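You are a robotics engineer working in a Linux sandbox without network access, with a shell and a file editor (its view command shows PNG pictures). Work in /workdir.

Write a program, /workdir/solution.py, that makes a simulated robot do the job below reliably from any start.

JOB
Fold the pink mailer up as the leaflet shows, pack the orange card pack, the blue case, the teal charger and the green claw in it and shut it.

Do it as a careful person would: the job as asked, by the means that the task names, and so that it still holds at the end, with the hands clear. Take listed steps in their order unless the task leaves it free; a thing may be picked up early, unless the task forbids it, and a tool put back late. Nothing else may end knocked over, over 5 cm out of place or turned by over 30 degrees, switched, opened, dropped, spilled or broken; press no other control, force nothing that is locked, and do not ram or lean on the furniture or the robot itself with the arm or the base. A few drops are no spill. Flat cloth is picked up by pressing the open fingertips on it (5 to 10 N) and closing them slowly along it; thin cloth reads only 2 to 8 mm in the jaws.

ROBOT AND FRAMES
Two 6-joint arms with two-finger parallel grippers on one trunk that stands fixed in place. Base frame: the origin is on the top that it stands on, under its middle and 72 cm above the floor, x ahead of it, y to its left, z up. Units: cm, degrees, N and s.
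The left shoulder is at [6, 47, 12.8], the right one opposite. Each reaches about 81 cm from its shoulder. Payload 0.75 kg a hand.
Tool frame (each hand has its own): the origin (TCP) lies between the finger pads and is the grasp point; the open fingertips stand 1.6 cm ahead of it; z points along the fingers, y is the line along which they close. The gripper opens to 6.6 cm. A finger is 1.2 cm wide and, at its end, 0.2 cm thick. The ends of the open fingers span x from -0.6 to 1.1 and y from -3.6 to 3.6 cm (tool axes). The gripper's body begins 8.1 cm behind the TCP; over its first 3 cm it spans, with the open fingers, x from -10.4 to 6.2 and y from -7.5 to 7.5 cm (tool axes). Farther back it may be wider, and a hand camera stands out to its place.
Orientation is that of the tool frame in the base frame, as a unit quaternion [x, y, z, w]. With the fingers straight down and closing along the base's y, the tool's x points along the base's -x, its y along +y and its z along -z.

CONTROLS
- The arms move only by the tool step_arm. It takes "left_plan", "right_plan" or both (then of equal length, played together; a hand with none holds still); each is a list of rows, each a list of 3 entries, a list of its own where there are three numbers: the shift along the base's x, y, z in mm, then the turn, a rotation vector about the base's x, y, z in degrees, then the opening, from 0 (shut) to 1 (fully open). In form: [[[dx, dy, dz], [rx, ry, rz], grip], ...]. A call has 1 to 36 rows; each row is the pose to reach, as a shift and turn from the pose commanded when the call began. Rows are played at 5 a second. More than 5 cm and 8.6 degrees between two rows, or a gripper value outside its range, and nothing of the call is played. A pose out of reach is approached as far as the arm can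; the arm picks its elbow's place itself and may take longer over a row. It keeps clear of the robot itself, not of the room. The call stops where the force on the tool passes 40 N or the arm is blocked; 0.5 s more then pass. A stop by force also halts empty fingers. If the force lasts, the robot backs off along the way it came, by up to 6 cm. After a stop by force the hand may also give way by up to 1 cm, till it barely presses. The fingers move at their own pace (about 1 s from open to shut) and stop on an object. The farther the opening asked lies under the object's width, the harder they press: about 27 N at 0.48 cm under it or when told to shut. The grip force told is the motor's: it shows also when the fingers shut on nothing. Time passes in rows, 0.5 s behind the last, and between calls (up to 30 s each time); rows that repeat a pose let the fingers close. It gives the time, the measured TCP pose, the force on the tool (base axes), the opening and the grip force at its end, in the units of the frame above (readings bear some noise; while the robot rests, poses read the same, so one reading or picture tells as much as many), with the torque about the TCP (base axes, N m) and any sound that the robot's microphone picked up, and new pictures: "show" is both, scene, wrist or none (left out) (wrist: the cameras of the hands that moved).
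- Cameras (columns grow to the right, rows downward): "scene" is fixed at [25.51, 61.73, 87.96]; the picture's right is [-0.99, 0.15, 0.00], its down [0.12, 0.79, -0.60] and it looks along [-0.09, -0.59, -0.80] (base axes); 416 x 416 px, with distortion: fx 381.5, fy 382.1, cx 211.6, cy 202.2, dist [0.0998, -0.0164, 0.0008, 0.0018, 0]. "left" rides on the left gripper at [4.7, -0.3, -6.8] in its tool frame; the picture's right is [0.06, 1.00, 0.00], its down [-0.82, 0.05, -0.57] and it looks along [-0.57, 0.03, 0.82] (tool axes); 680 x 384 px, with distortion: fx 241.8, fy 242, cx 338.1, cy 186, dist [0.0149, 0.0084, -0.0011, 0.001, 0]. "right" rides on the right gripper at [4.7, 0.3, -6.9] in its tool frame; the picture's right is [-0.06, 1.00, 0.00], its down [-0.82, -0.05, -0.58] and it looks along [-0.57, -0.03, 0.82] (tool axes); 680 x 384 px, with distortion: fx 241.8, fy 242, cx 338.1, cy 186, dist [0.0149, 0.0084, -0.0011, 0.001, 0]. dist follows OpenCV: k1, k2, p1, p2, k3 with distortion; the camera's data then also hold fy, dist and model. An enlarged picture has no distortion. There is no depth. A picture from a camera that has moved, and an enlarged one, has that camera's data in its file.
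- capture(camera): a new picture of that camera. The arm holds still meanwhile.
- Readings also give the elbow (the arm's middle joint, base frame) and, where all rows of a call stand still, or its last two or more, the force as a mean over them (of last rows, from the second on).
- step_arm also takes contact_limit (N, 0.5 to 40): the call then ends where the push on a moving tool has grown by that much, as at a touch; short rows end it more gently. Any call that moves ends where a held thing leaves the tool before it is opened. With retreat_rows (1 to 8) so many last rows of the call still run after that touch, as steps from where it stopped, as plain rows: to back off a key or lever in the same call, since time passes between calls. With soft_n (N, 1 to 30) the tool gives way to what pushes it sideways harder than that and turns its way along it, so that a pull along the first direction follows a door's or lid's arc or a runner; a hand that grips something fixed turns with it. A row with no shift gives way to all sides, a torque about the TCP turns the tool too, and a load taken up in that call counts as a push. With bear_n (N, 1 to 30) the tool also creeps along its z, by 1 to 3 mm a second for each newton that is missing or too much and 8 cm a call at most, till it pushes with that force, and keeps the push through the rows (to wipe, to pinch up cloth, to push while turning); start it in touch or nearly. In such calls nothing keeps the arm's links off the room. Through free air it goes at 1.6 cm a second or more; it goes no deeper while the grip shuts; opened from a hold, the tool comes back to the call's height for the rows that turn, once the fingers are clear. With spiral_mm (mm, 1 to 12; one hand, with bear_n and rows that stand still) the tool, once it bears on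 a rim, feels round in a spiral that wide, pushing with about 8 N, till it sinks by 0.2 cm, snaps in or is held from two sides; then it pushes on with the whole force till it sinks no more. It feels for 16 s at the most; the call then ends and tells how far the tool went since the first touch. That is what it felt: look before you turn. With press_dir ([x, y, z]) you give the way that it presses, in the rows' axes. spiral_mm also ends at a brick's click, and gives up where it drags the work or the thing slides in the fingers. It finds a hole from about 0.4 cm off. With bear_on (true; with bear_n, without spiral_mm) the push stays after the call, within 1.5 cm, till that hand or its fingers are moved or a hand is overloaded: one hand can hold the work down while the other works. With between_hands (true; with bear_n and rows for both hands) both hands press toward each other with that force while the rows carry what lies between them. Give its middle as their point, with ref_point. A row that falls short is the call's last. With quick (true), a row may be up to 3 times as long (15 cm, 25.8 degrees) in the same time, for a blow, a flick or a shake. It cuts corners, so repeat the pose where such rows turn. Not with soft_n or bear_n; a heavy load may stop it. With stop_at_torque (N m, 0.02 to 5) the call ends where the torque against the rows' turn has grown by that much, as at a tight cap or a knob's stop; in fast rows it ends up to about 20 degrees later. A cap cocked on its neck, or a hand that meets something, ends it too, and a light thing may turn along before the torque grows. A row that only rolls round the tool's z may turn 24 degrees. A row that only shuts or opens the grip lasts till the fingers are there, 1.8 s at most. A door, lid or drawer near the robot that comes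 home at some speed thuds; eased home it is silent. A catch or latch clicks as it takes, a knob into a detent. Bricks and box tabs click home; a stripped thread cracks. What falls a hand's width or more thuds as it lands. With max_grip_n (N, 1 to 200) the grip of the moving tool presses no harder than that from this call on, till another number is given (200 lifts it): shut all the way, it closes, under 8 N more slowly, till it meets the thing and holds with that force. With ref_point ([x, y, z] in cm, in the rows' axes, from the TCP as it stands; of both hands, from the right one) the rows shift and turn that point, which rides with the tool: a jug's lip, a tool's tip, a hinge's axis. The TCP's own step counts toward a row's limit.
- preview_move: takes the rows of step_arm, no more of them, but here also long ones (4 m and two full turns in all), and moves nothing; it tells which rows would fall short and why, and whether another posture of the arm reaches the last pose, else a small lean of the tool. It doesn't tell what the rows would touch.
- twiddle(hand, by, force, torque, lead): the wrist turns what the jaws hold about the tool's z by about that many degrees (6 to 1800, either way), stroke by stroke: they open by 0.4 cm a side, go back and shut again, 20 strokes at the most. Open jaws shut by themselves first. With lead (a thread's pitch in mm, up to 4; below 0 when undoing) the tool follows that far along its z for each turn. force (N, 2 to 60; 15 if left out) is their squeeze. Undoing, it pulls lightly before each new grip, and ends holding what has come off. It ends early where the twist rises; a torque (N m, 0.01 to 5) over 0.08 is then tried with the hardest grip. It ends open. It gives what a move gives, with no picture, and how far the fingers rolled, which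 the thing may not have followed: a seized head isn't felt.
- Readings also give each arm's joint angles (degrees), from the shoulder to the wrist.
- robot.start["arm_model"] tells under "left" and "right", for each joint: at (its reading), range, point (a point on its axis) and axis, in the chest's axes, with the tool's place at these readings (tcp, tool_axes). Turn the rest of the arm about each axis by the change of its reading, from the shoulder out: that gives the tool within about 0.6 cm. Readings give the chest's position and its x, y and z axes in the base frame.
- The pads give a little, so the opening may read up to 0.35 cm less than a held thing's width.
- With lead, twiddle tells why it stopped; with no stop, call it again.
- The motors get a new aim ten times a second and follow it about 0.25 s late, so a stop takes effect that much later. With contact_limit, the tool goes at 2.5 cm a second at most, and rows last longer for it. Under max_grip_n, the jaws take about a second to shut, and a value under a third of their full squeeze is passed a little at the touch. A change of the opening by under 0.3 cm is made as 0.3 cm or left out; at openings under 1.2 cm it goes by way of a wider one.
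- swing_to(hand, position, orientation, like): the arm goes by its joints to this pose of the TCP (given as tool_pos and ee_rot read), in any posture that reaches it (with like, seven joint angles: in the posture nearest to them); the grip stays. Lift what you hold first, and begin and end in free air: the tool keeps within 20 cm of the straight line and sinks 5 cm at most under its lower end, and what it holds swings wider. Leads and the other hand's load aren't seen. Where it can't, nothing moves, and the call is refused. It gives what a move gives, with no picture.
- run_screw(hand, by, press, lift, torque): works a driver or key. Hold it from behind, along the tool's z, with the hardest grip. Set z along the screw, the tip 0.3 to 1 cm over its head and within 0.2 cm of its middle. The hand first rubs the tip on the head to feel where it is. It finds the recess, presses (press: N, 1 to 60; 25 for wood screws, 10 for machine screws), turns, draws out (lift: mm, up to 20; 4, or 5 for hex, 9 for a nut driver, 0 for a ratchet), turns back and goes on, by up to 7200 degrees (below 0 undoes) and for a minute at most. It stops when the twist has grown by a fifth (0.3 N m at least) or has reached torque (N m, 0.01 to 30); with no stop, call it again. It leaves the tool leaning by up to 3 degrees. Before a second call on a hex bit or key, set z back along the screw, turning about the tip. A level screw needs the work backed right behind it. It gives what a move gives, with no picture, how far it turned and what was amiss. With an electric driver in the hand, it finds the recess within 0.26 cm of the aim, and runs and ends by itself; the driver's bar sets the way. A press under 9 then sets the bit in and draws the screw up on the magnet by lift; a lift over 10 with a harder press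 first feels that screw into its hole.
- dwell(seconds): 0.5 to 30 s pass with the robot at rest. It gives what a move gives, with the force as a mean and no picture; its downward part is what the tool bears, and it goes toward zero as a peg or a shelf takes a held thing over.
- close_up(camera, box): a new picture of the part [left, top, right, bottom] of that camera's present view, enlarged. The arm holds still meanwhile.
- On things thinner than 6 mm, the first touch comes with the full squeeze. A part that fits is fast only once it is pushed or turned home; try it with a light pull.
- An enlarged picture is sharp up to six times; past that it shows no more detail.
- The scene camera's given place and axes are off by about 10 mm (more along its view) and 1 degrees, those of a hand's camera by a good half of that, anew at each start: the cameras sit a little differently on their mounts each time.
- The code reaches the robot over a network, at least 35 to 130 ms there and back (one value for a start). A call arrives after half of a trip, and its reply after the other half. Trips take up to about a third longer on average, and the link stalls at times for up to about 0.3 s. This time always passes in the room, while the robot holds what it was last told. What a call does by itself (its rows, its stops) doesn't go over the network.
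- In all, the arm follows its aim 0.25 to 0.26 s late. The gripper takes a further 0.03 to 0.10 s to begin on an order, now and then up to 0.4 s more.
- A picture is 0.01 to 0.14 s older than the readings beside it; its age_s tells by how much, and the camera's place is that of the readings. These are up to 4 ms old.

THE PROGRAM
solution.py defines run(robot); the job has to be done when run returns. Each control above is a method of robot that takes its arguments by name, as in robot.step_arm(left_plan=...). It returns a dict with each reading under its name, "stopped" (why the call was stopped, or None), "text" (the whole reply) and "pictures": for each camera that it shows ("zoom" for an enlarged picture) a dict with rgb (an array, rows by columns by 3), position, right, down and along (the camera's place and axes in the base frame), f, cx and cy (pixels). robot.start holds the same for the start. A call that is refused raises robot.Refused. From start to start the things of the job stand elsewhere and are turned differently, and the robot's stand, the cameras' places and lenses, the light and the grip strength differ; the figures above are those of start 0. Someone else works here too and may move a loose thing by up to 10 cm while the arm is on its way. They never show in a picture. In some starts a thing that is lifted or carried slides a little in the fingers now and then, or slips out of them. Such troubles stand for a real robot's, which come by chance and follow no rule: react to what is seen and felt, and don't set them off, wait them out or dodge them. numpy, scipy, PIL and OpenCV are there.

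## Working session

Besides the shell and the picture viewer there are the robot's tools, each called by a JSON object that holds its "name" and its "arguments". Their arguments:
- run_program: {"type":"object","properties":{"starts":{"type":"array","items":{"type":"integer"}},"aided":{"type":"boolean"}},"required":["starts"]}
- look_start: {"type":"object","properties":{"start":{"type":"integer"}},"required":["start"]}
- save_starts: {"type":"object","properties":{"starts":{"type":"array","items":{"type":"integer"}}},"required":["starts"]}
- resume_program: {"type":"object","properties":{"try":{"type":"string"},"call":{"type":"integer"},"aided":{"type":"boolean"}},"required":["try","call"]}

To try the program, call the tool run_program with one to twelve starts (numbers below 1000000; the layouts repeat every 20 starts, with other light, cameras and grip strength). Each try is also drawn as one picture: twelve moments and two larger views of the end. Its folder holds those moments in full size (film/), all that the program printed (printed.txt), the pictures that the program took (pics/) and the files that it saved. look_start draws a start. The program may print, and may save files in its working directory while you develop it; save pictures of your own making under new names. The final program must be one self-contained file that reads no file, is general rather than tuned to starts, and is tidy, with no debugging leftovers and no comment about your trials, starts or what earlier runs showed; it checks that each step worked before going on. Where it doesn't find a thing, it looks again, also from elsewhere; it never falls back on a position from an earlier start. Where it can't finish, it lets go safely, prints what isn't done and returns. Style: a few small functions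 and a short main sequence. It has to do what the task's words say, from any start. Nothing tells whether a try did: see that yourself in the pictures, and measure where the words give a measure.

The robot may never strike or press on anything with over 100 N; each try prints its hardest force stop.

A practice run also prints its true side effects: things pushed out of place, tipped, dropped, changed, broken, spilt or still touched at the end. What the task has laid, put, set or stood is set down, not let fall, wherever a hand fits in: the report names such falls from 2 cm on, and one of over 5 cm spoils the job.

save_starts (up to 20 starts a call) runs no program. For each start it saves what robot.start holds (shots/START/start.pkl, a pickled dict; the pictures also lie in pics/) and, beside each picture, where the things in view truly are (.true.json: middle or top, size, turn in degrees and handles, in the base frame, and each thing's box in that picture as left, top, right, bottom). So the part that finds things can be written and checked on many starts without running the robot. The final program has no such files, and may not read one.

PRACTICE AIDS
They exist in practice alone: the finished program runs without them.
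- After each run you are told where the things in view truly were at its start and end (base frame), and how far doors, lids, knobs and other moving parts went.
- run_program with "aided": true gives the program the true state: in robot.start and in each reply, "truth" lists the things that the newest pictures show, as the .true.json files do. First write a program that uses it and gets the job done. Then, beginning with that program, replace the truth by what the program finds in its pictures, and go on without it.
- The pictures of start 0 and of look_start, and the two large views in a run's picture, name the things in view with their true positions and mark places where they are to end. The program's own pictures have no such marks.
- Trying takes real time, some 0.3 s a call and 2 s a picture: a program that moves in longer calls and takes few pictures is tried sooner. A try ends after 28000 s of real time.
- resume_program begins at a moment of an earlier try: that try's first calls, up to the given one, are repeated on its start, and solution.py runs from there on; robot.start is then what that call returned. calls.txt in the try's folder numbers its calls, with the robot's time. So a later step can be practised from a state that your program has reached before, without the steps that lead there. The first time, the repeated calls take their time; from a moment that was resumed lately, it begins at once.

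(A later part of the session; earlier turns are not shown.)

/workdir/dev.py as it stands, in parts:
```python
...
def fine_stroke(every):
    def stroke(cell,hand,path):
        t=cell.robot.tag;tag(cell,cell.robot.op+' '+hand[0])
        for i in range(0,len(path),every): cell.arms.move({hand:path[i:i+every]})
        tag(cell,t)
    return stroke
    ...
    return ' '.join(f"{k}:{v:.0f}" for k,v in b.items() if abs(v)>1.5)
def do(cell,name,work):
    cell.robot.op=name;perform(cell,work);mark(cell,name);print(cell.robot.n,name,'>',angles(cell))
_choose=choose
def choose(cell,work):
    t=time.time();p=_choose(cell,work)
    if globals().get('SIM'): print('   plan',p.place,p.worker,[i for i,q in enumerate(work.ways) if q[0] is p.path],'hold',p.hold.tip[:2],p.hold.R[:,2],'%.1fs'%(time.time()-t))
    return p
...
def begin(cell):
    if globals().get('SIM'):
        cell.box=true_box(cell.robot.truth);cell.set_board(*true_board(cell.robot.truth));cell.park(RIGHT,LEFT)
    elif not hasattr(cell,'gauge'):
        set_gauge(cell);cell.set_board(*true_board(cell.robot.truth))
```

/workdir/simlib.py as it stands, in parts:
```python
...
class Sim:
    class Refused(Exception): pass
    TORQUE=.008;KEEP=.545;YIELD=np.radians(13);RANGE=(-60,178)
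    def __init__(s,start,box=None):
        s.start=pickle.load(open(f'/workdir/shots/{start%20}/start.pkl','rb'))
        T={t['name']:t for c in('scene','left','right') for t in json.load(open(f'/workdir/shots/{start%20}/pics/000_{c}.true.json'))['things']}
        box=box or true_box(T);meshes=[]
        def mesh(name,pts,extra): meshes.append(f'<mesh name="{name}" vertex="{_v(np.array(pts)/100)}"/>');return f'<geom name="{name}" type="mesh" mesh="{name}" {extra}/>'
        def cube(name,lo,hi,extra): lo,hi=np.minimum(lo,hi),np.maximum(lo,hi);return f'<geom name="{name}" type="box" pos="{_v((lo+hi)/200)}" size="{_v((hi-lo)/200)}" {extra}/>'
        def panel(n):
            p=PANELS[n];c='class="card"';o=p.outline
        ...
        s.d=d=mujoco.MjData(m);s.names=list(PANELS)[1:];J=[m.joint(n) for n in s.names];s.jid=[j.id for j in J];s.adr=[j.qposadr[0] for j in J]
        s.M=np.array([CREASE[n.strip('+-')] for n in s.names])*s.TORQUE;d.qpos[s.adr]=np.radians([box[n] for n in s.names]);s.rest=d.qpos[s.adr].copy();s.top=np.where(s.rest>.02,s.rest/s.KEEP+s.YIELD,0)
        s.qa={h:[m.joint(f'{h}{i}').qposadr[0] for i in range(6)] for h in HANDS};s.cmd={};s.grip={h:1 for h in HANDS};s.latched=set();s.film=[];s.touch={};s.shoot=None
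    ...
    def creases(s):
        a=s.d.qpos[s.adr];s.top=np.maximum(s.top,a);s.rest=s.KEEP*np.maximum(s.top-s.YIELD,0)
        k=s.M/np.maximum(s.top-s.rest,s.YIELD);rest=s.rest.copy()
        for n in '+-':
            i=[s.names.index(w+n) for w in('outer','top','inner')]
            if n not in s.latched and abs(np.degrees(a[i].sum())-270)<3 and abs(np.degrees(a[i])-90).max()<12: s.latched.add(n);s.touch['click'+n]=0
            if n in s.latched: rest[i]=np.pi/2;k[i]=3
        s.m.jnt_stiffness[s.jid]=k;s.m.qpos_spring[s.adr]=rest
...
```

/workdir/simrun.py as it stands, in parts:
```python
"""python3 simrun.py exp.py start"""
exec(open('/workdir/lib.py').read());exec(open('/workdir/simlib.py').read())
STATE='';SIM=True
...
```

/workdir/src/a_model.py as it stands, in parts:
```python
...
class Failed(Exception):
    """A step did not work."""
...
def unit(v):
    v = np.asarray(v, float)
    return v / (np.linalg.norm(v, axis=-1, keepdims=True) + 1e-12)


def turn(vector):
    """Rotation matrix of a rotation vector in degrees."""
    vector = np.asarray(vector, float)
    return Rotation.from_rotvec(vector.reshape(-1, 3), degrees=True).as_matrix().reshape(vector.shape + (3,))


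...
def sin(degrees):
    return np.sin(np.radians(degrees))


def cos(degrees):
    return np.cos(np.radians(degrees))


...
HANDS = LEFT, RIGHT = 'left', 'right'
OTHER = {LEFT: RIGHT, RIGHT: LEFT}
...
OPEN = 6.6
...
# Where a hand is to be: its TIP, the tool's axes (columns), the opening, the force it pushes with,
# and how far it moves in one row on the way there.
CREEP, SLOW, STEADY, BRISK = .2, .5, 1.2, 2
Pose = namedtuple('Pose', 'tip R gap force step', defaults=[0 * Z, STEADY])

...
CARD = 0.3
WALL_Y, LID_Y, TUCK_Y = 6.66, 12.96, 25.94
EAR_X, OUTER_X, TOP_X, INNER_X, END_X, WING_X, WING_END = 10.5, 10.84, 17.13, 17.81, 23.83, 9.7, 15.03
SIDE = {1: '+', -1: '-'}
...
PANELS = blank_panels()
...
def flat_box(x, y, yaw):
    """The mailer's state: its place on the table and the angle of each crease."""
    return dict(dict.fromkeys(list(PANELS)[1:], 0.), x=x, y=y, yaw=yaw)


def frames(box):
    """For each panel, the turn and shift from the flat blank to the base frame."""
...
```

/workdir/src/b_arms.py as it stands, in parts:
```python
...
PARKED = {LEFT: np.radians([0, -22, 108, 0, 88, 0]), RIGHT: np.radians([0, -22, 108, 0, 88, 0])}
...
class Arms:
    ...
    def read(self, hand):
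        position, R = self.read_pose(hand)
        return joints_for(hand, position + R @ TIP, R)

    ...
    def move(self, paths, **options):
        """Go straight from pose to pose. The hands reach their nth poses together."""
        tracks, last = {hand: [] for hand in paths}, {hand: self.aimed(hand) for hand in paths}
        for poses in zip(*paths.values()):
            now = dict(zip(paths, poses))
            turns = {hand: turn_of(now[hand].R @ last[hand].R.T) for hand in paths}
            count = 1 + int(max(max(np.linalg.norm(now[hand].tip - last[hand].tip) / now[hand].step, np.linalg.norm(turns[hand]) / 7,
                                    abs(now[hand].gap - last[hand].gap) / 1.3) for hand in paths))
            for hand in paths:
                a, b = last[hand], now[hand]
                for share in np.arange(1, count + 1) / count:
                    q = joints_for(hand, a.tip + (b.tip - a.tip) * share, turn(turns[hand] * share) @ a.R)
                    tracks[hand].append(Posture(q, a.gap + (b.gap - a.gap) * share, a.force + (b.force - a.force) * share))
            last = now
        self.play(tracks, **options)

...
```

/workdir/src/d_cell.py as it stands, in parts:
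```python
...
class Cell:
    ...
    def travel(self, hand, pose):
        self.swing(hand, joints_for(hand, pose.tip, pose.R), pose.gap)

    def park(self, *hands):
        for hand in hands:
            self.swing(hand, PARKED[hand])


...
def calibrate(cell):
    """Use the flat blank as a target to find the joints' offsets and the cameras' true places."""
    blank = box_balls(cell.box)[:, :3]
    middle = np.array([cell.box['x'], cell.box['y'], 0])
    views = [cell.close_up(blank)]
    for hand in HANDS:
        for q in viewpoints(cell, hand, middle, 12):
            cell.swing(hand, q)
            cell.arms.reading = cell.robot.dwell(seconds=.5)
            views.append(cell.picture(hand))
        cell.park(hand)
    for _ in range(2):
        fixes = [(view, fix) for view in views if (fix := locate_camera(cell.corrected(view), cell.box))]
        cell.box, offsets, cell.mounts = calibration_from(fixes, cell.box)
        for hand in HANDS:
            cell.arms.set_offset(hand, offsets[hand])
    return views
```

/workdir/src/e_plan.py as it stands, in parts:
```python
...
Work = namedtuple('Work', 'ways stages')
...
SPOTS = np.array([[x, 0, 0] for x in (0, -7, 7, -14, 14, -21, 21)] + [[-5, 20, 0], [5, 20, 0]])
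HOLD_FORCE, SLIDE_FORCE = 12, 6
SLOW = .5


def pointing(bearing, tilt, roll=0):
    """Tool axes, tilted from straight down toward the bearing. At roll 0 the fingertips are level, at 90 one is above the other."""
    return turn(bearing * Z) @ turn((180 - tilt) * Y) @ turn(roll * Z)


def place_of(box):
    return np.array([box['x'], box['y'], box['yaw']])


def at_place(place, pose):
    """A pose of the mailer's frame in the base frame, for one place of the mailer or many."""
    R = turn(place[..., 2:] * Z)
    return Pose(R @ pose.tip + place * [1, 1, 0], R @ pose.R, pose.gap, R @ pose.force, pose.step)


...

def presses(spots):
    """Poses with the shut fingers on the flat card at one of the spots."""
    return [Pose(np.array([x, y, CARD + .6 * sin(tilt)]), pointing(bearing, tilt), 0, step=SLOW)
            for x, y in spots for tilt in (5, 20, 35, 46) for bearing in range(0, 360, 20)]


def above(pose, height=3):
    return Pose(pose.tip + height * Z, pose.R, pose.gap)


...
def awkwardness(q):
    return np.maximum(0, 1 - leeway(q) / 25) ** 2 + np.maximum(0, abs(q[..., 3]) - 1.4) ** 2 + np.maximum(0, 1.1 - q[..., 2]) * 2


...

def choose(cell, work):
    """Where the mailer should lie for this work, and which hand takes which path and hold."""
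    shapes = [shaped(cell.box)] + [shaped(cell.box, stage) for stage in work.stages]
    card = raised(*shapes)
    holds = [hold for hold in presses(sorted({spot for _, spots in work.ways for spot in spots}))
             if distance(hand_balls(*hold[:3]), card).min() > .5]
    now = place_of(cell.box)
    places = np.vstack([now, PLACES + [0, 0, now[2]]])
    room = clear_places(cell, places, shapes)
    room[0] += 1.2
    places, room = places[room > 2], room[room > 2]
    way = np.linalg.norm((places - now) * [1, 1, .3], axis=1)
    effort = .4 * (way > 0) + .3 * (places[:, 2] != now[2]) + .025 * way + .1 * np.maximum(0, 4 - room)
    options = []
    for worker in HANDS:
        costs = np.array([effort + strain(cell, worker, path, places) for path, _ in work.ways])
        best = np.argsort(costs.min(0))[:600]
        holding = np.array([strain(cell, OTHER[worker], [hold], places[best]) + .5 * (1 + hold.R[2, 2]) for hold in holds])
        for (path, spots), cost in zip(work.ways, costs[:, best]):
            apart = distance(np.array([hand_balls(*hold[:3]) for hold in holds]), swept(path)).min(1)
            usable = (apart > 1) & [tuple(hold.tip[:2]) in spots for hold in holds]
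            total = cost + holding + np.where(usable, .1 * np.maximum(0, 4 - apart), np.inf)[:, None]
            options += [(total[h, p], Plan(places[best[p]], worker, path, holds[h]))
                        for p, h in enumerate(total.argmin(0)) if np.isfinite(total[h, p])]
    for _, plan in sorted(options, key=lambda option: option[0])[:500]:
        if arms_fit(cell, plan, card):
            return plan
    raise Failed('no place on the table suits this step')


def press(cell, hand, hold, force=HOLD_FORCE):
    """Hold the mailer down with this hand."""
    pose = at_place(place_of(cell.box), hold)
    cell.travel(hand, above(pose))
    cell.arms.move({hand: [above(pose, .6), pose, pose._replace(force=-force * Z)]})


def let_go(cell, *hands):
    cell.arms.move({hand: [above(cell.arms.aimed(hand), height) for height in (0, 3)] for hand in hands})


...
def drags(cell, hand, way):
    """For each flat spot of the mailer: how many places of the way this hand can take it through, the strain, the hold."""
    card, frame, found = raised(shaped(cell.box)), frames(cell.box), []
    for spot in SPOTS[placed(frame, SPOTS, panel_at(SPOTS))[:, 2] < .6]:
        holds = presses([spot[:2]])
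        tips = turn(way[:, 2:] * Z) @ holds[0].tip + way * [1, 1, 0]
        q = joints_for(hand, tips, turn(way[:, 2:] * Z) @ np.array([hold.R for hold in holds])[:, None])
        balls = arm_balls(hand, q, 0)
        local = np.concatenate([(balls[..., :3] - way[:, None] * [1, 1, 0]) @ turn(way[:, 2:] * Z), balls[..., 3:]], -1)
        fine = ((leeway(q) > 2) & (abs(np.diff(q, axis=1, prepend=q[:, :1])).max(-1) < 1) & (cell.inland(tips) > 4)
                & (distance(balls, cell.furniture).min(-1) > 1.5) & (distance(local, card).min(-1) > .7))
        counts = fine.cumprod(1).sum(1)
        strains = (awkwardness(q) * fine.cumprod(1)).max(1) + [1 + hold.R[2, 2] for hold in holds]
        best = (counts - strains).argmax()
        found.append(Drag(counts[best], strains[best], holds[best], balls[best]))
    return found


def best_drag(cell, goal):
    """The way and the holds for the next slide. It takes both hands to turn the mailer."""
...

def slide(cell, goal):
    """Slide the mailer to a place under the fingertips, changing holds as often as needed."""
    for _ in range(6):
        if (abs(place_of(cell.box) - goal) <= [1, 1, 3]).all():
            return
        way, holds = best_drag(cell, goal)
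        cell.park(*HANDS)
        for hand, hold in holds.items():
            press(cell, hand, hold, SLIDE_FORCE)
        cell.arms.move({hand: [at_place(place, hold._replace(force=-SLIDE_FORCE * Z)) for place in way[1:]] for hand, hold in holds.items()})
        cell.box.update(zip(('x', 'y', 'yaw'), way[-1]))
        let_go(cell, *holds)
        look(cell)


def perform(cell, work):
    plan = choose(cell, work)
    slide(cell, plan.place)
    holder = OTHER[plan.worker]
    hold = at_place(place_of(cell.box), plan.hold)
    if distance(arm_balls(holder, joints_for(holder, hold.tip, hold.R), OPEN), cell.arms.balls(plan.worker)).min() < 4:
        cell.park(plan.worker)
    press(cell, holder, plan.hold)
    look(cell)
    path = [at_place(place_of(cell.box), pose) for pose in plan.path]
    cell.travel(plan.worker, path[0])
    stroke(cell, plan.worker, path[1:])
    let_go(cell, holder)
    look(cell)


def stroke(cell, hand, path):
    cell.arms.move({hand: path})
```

```bash
cd /workdir
cat > src/f_fold.py <<'E'


# ---------------------------------------------------------------- the folds

LENGTH = {name: float((panel.outline @ panel.outward[:2]).max() - panel.crease @ panel.outward) for name, panel in PANELS.items()}
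HEIGHT = LENGTH['back'] + CARD
OVERFOLD, SETTING_TIME = 152, 8         # a crease that is held this far over for so long stays square


class Crease:
    """Polar coordinates round a panel's crease, at an offset along it. Angle 0 is the panel unfolded."""

    def __init__(self, name, offset, angles=()):
        R, shift = (part[list(PANELS).index(PANELS[name].parent)] for part in frames({**flat_box(0, 0, 0), **dict(angles)}))
        self.out, self.up = R @ PANELS[name].outward, R @ Z
        self.point = R @ (PANELS[name].crease + offset * abs(np.cross(PANELS[name].outward, Z))) + shift

    def way(self, angle):
        return cos(angle) * self.out + sin(angle) * self.up

    def at(self, radius, angle):
        """A point on the outside of the panel."""
        return self.point + radius * self.way(angle) + CARD / 2 * self.way(angle - 90)

    def tool(self, angle, flip, swing=0, lean=0):
        """Axes of a hand that comes from this angle, with one finger ahead of the other as the panel folds."""
        y, z = flip * self.way(angle + 90), -self.way(angle)
        return turn(swing * self.up) @ turn(lean * flip * y) @ np.transpose([np.cross(y, z), y, z])


def finger(which, point, R, gap=OPEN, **how):
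    """The pose that puts the end of one finger (1 or -1 along the tool's y) at the point."""
    return Pose(point - which * R[:, 1] * gap / 2, R, gap, **how)


def prying(crease, length, flip, swing):
    """The lower finger butts the flat flap and lifts it by friction; the flap then stays open a crack, and the finger goes under."""
    path = []
    for R, push, depth, angle in (crease.tool(72, flip), 7, .15, 36), (crease.tool(50, flip, swing), 0, .8, 25):
        out = crease.out
        corner = .6 * abs(R[:, 0] @ out) * out + .18 * abs(R[2, 1]) * Z
        edge = crease.at(length, 0) + corner
        path += [finger(-flip, edge + .7 * out + height * Z, R) for height in (2.5, .6)]
        path += [finger(-flip, edge + ahead * out, R, force=force, step=CREEP)
                 for ahead, force in ((.5, -2 * Z), (0, -3 * Z - 3 * out), (-depth, -2 * Z - max(push, 3) * out))]
        path += [finger(-flip, crease.at(length - depth - a / 150, a) + corner, R, force=-push * crease.way(a) + 3 * Z)
                 for a in np.linspace(0, angle, 4)[1:]]
        path += [finger(-flip, crease.at(length + 2, 28), R)] * (push > 0)
    return path


def arc(crease, *corners):
    """Points from one (radius, angle) to the next, round the crease."""
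    return [crease.at(*point) for a, b in zip(corners, corners[1:]) for point in np.linspace(a, b, 2 + int(abs(a[1] - b[1]) / 16))[1:]]


FLIPS, SWINGS = (1, -1), (0, -20, 20)


def fold_front(box):
    ways = []
    for x, flip, swing in product((-3, 3), FLIPS, SWINGS):
        crease = Crease('front', x)
        R, start = crease.tool(50, flip, swing), max(25, box['front'] - 25)
        path = prying(crease, LENGTH['front'], flip, swing) if box['front'] < 30 else [finger(-flip, crease.at(9, start), R)]
        path += [finger(-flip, point, R) for point in arc(crease, (5.4, start - 10), (5, 90))]
        path += [finger(-flip, point, R, 3.5) for point in arc(crease, (5, 90), (5, 132))]
        path += [finger(-flip, crease.at(5, OVERFOLD), R, 3.5, force=15 * crease.way(OVERFOLD + 90), step=CREEP, pause=SETTING_TIME)]
        path += [finger(-flip, point, R, 3.5) for point in arc(crease, (5, OVERFOLD), (5.5, 90), (9, 70))]
        ways.append((path, [(x, 1, CARD), (x, 2.5, CARD)]))
    return Work(ways, [{'front': angle} for angle in (45, 90, 120, OVERFOLD)])


def raise_back(box):
    """The tuck is the handle by which the lid, and with it the back wall, comes off the table."""
    ways = []
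    for x, flip, swing in product((-4, 4), FLIPS, SWINGS):
        crease = Crease('back', x)
        path = prying(Crease('tuck', x), LENGTH['tuck'], flip, swing)
        path += [finger(-flip, point, crease.tool(50, flip, swing), step=BRISK) for point in arc(crease, (23.5, 6), (23, 30), (23, 100), (23.5, 50), (28, 35))]
        ways.append((path, [(x, -3, CARD), (x, -1, CARD)]))
    return Work(ways, [{'back': angle} for angle in range(10, 101, 15)])


def fold_back(box):
    ways = []
    for x, flip, swing in product((-5, 5), FLIPS, (0, -25, 25)):
        crease, start = Crease('back', x), max(box['back'] - 12, 5)
        R, steep = crease.tool(40, flip, swing), crease.tool(65, flip, swing)
        path = [Pose(point, R, 0, step=BRISK) for point in [crease.at(29, start)] + arc(crease, (29, start), (23.3, start), (23.3, 100))]
        path += [Pose(crease.at(12, 125), steep, 0, step=BRISK), Pose(crease.at(5, 130), steep, 0)]
        path += [Pose(crease.at(5, OVERFOLD), steep, 0, 15 * crease.way(OVERFOLD + 90), CREEP, SETTING_TIME)]
        path += [Pose(point, steep, 0) for point in arc(crease, (5, OVERFOLD), (5.5, 120))] + [Pose(crease.at(9, 60), R, 0)]
        ways.append((path, [(np.sign(x) * 21, 0, CARD)]))
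    return Work(ways, [{'back': angle} for angle in np.linspace(box['back'], OVERFOLD, 9)])


def fold_ear(box, wall, side):
    """A fingertip sweeps the ear round, low down so that its wall gives way little."""
    name, ways = f'{wall} ear{SIDE[side]}', []
    crease = Crease(name, WALL_Y * PANELS[wall].outward[1], {wall: 90})
    for flip in FLIPS:
        def pose(radius, angle, height, **how):
            away = crease.way(np.interp(angle, [0, 90], [-8, 45]))
            R = pointing(np.degrees(np.arctan2(*-away[1::-1])), np.interp(angle, [20, 90], [48, 35]), 90 * flip)
            return Pose(crease.at(radius, angle) + .4 * crease.way(angle - 90) + height * Z, R, 0, **how)

        start = box[name] - 28
        path = [pose(9, start, 5), pose(5, start, 2)] + [pose(4.6, angle, 2) for angle in np.linspace(start + 20, 125, 8)]
        path += [pose(4.6, OVERFOLD, 1.1, step=SLOW, pause=SETTING_TIME), pose(4.6, 120, 2), pose(4.8, 85, 3), pose(6, 65, 9)]
        ways.append((path, [(-side * x, 0, CARD) for x in (3, 6)]))
    return Work(ways, [{name: angle} for angle in (45, 90, 120, OVERFOLD)])


def raise_side(box, side):
    """Stand the side up against the ears and bend its inner wall over."""
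    outer, top, inner = (name + SIDE[side] for name in ('outer', 'top', 'inner'))
    ways, foot, head = [], Crease(outer, 0), Crease(top, 0, {outer: 91})
    for flip, swing in product(FLIPS, SWINGS):
        R = foot.tool(50, flip, swing)
        path = prying(Crease(inner, 0), END_X - INNER_X, flip, swing)
        path += [finger(-flip, point, R) for point in arc(foot, (11.8, 12), (11.3, 40), (11.2, 97)) + arc(head, (5, 15), (5.2, 105))]
        path += [path[-1]._replace(pause=4)] + [finger(-flip, foot.at(*point), R) for point in ((11, 105), (14, 80))]
        ways.append((path, [(-side * x, 0, CARD) for x in (2, 4, 6)]))
    return Work(ways, [{outer: 30}, {outer: 60}, {outer: 90}, {outer: 90, top: 50}, {outer: 90, top: 90, inner: 15}])


def wrapping(crease, start, end, radius, spacing, flip, lean, pause):
    """The leading finger folds the panel over while the other comes to lie behind its parent; then the two press it home."""
    path = []
    for angle in np.linspace(start, end, 10):
        slant = np.interp(angle, [90, 140], [-38, 0])
        point = crease.at(radius - spacing, angle) + spacing * crease.way(min(angle, 90))
        gap = min(OPEN, ((point - crease.point) @ crease.up + CARD / 2) / cos(slant)) if angle > 85 else OPEN
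        path.append(finger(flip, point, turn(lean * crease.up) @ crease.tool(slant, flip), gap, step=SLOW))
    return path + [path[-1]._replace(pause=pause)]


def roll_side(box, side):
    outer, top, inner = (name + SIDE[side] for name in ('outer', 'top', 'inner'))
    ways, bend = [], box[top] + box[inner]
    now, upright = Crease(top, -1, {outer: box[outer]}), Crease(top, -1, {outer: 90})
    for flip, lean in product(FLIPS, (5, 20)):
        path = wrapping(upright, 88, 180, 5, INNER_X - TOP_X, flip, -side * lean, 1)
        path = [finger(flip, now.at(radius, bend - 25), path[0].R) for radius in (9, 5)] + path
        last = path[-1]
        path += [last._replace(gap=.4), last._replace(gap=2.5), Pose(last.tip - 8 * last.R[:, 2], last.R, 2.5)]
        ways.append((path, [(-side * x, 0, CARD) for x in (4, 6.5)]))
    return Work(ways, [{outer: 90, top: 90, inner: angle} for angle in (0, 45, 90)])
E
python3 - <<'E'
s=open('src/a_model.py').read()
s=s.replace("# and how far it moves in one row on the way there.","# how far it moves in one row on the way there, and the seconds it stays.").replace("'tip R gap force step', defaults=[0 * Z, STEADY]","'tip R gap force step pause', defaults=[0 * Z, STEADY, 0]")
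open('src/a_model.py','w').write(s)
s=open('src/b_arms.py').read()
s=s.replace("""a.force + (b.force - a.force) * share))
""","""a.force + (b.force - a.force) * share))
                tracks[hand] += tracks[hand][-1:] * int(5 * max(pose.pause for pose in poses))
""")
open('src/b_arms.py','w').write(s)
s=open('src/e_plan.py').read()
s=s.replace("return Pose(R @ pose.tip + place * [1, 1, 0], R @ pose.R, pose.gap, R @ pose.force, pose.step)","return pose._replace(tip=R @ pose.tip + place * [1, 1, 0], R=R @ pose.R, force=R @ pose.force)")
a=s.index('def presses(');b=s.index('def above(')
s=s[:a]+'''def presses(spot):
    """Poses with the shut fingers on level card at this spot."""
    return [Pose(spot + (.2 if roll else .6) * sin(tilt) * Z, pointing(bearing, tilt, roll), 0, step=SLOW)
            for tilt in (10, 28, 44) for bearing in range(0, 360, 30) for roll in (0, 90, -90)]


'''+s[b:]
s=s.replace("""    holds = [hold for hold in presses(sorted({spot for _, spots in work.ways for spot in spots}))
""","""    holds = [hold for spot in sorted({spot for _, spots in work.ways for spot in spots}) for hold in presses(spot)
""").replace("[tuple(hold.tip[:2]) in spots for hold in holds]","(cdist([hold.tip for hold in holds], spots).min(1) < .6)")
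s=s.replace("holds = presses([spot[:2]])","holds = presses(spot + CARD * Z)")
s=s.replace("HOLD_FORCE, SLIDE_FORCE = 12, 6","HOLD_FORCE, DRAG_FORCE = 12, 5").replace("SLOW = .5\n","")
s=s.replace("def press(cell, hand, hold, force=HOLD_FORCE):","def press(cell, hand, hold):").replace("force=-force * Z","force=-HOLD_FORCE * Z")
s=s.replace("def choose(cell, work):","def choose(cell, work, reluctance):").replace("effort = .4 * (way > 0)","effort = reluctance * (way > 0)")
s=s.replace("+ np.maximum(0, 1.1 - q[..., 2]) * 2","+ 2 * np.maximum(0, abs(q[..., 2] - 1.7) - .6)")
a=s.index('def slide(cell');b=s.index('def stroke(')
s=s[:a]+'''def slide(cell, goal):
    """Slide the mailer toward a place under the fingertips, as far as one hold allows."""
    way, holds = best_drag(cell, goal)
    cell.park(*HANDS)
    paths = {}
    for hand, hold in holds.items():
        press(cell, hand, hold)
        poses = [at_place(place, hold._replace(step=STEADY)) for place in way]
        paths[hand] = [b._replace(force=DRAG_FORCE * unit(b.tip - a.tip) - HOLD_FORCE * Z) for a, b in zip(poses, poses[1:])]
    cell.arms.move(paths)
    cell.box.update(zip(('x', 'y', 'yaw'), way[-1]))
    let_go(cell, *holds)
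    look(cell)


def perform(cell, work):
    """Bring the mailer to a place that suits the work, hold it down and do the work."""
    for reluctance in .4, .8, 1.2, 2, 3, 5, 9, 9:
        plan = choose(cell, work, reluctance)
        if (plan.place == place_of(cell.box)).all():
            break
        slide(cell, plan.place)
    else:
        raise Failed('the mailer does not slide to where it is needed')
    holder = OTHER[plan.worker]
    cell.park(plan.worker)
    press(cell, holder, plan.hold)
    look(cell)
    path = [at_place(place_of(cell.box), pose) for pose in plan.path]
    cell.travel(plan.worker, path[0])
    stroke(cell, plan.worker, path[1:])
    let_go(cell, holder)
    look(cell)


'''+s[b:]
open('src/e_plan.py','w').write(s)
s=open('src/d_cell.py').read()
s=s.replace("""            self.swing(hand, PARKED[hand])""","""            if abs(self.arms.aim[hand].q - PARKED[hand]).max() > .15:
                self.swing(hand, PARKED[hand])""").replace("middle, 12)","middle, 9)")
open('src/d_cell.py','w').write(s)
s=open('dev.py').read()
s=s.replace("def choose(cell,work):","def choose(cell,work,r):").replace("_choose(cell,work)","_choose(cell,work,r)")
s=s.replace("def do(cell,name,work):\n    cell.robot.op=name;perform(cell,work)","def do(cell,name,f,*a):\n    cell.robot.op=name;perform(cell,f(cell.box,*a))")
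open('dev.py','w').write(s)
s=open('simlib.py').read()
a=s.index("        a=s.d.qpos[s.adr];s.top");b=s.index("        for n in '+-':")
s=s[:a]+'''        a=s.d.qpos[s.adr];s.top=np.maximum(s.top,abs(a));g=np.sign(a-s.rest);q=a*g;r=s.rest*g;D=np.radians
        lim=lambda f:np.where(q>0,np.maximum(0,np.minimum(f*(q-D(5)),q-D(14))),q-D(1.5))
        r=np.where(q>0,np.maximum(r,np.minimum(lim(.47),q-.53*s.top)),r);r+=np.maximum(0,lim(.62)-r)*.02/3;s.rest=r*g
        k=s.M/np.maximum(.53*s.top,s.YIELD);rest=s.rest.copy()
'''+s[b:]
s=s.replace("RANGE=(-60,178)","RANGE=(-100,178)").replace("s.rest/s.KEEP+s.YIELD","s.rest/.62+.09")
open('simlib.py','w').write(s)
E
cat > e4.py <<'E'
look=aided_look;stroke=fine_stroke(3)
def main(cell):
    begin(cell)
    do(cell,'front',fold_front)
    do(cell,'raise',raise_back)
    do(cell,'back',fold_back)
    for s in(-1,1):
        for w in('front','back'): do(cell,w+SIDE[s],fold_ear,w,s)
    for s in(-1,1):
        do(cell,'side'+SIDE[s],raise_side,s);do(cell,'roll'+SIDE[s],roll_side,s)
E
python3 simrun.py e4.py 10
```

```text
   plan [ 24.  -2. 107.] left [11] hold [3.  2.5] [-0.   -0.69 -0.72] 1.1s
   plan [ 23.65  -2.18 106.65] left [11] hold [3.  2.5] [-0.   -0.69 -0.72] 1.1s
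25 front > front:98 front ear+:-51 front ear-:-51 x:24 y:-2 yaw:107
   plan [ 26.     0.   186.59] right [0] hold [-4. -1.] [-0.15  0.09 -0.98] 0.8s
   plan [ 26.44  -1.36 174.45] right [2] hold [-4. -1.] [-0.15  0.09 -0.98] 0.8s
48 raise > front:98 tuck:19 front ear+:-51 front ear-:-51 x:26 yaw:175
choose:752 < choose:1086 < perform:839 < do:1083 < main:6 Failed('no place on the table suits this step')
sim 127 s in 28 s
```

```bash
cd /workdir && ls && wc -l src/*.py *.py
```

```text
an1.pkl
an1.py
an2.pkl
an2.py
an3.py
an4.py
build.py
ctl.py
dev.py
e1.py
e2.py
e3.py
e4.py
e5.py
e6.py
fr.py
kin.py
kin0.py
lib.py
lib0.py
log.pkl
marks.pkl
mont.py
pics
rect.py
runs
see.py
sh.py
shots
show.py
sim
simlib.py
simrun.py
solution.py
src
start0
t1.py
t2.py
t3.py
v
   240 src/a_model.py
   122 src/b_arms.py
   169 src/c_see.py
    97 src/d_cell.py
   229 src/e_plan.py
   149 src/f_fold.py
    42 an1.py
    35 an2.py
    33 an3.py
    22 an4.py
    13 build.py
   104 ctl.py
    91 dev.py
    15 e1.py
    24 e2.py
    21 e3.py
    10 e4.py
    20 e5.py
    18 e6.py
    21 fr.py
    45 kin.py
    25 kin0.py
    27 lib.py
    68 lib0.py
    12 mont.py
    21 rect.py
    56 see.py
    18 sh.py
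    21 show.py
   111 simlib.py
     6 simrun.py
  1049 solution.py
     8 t1.py
    19 t2.py
    11 t3.py
  2972 total
```

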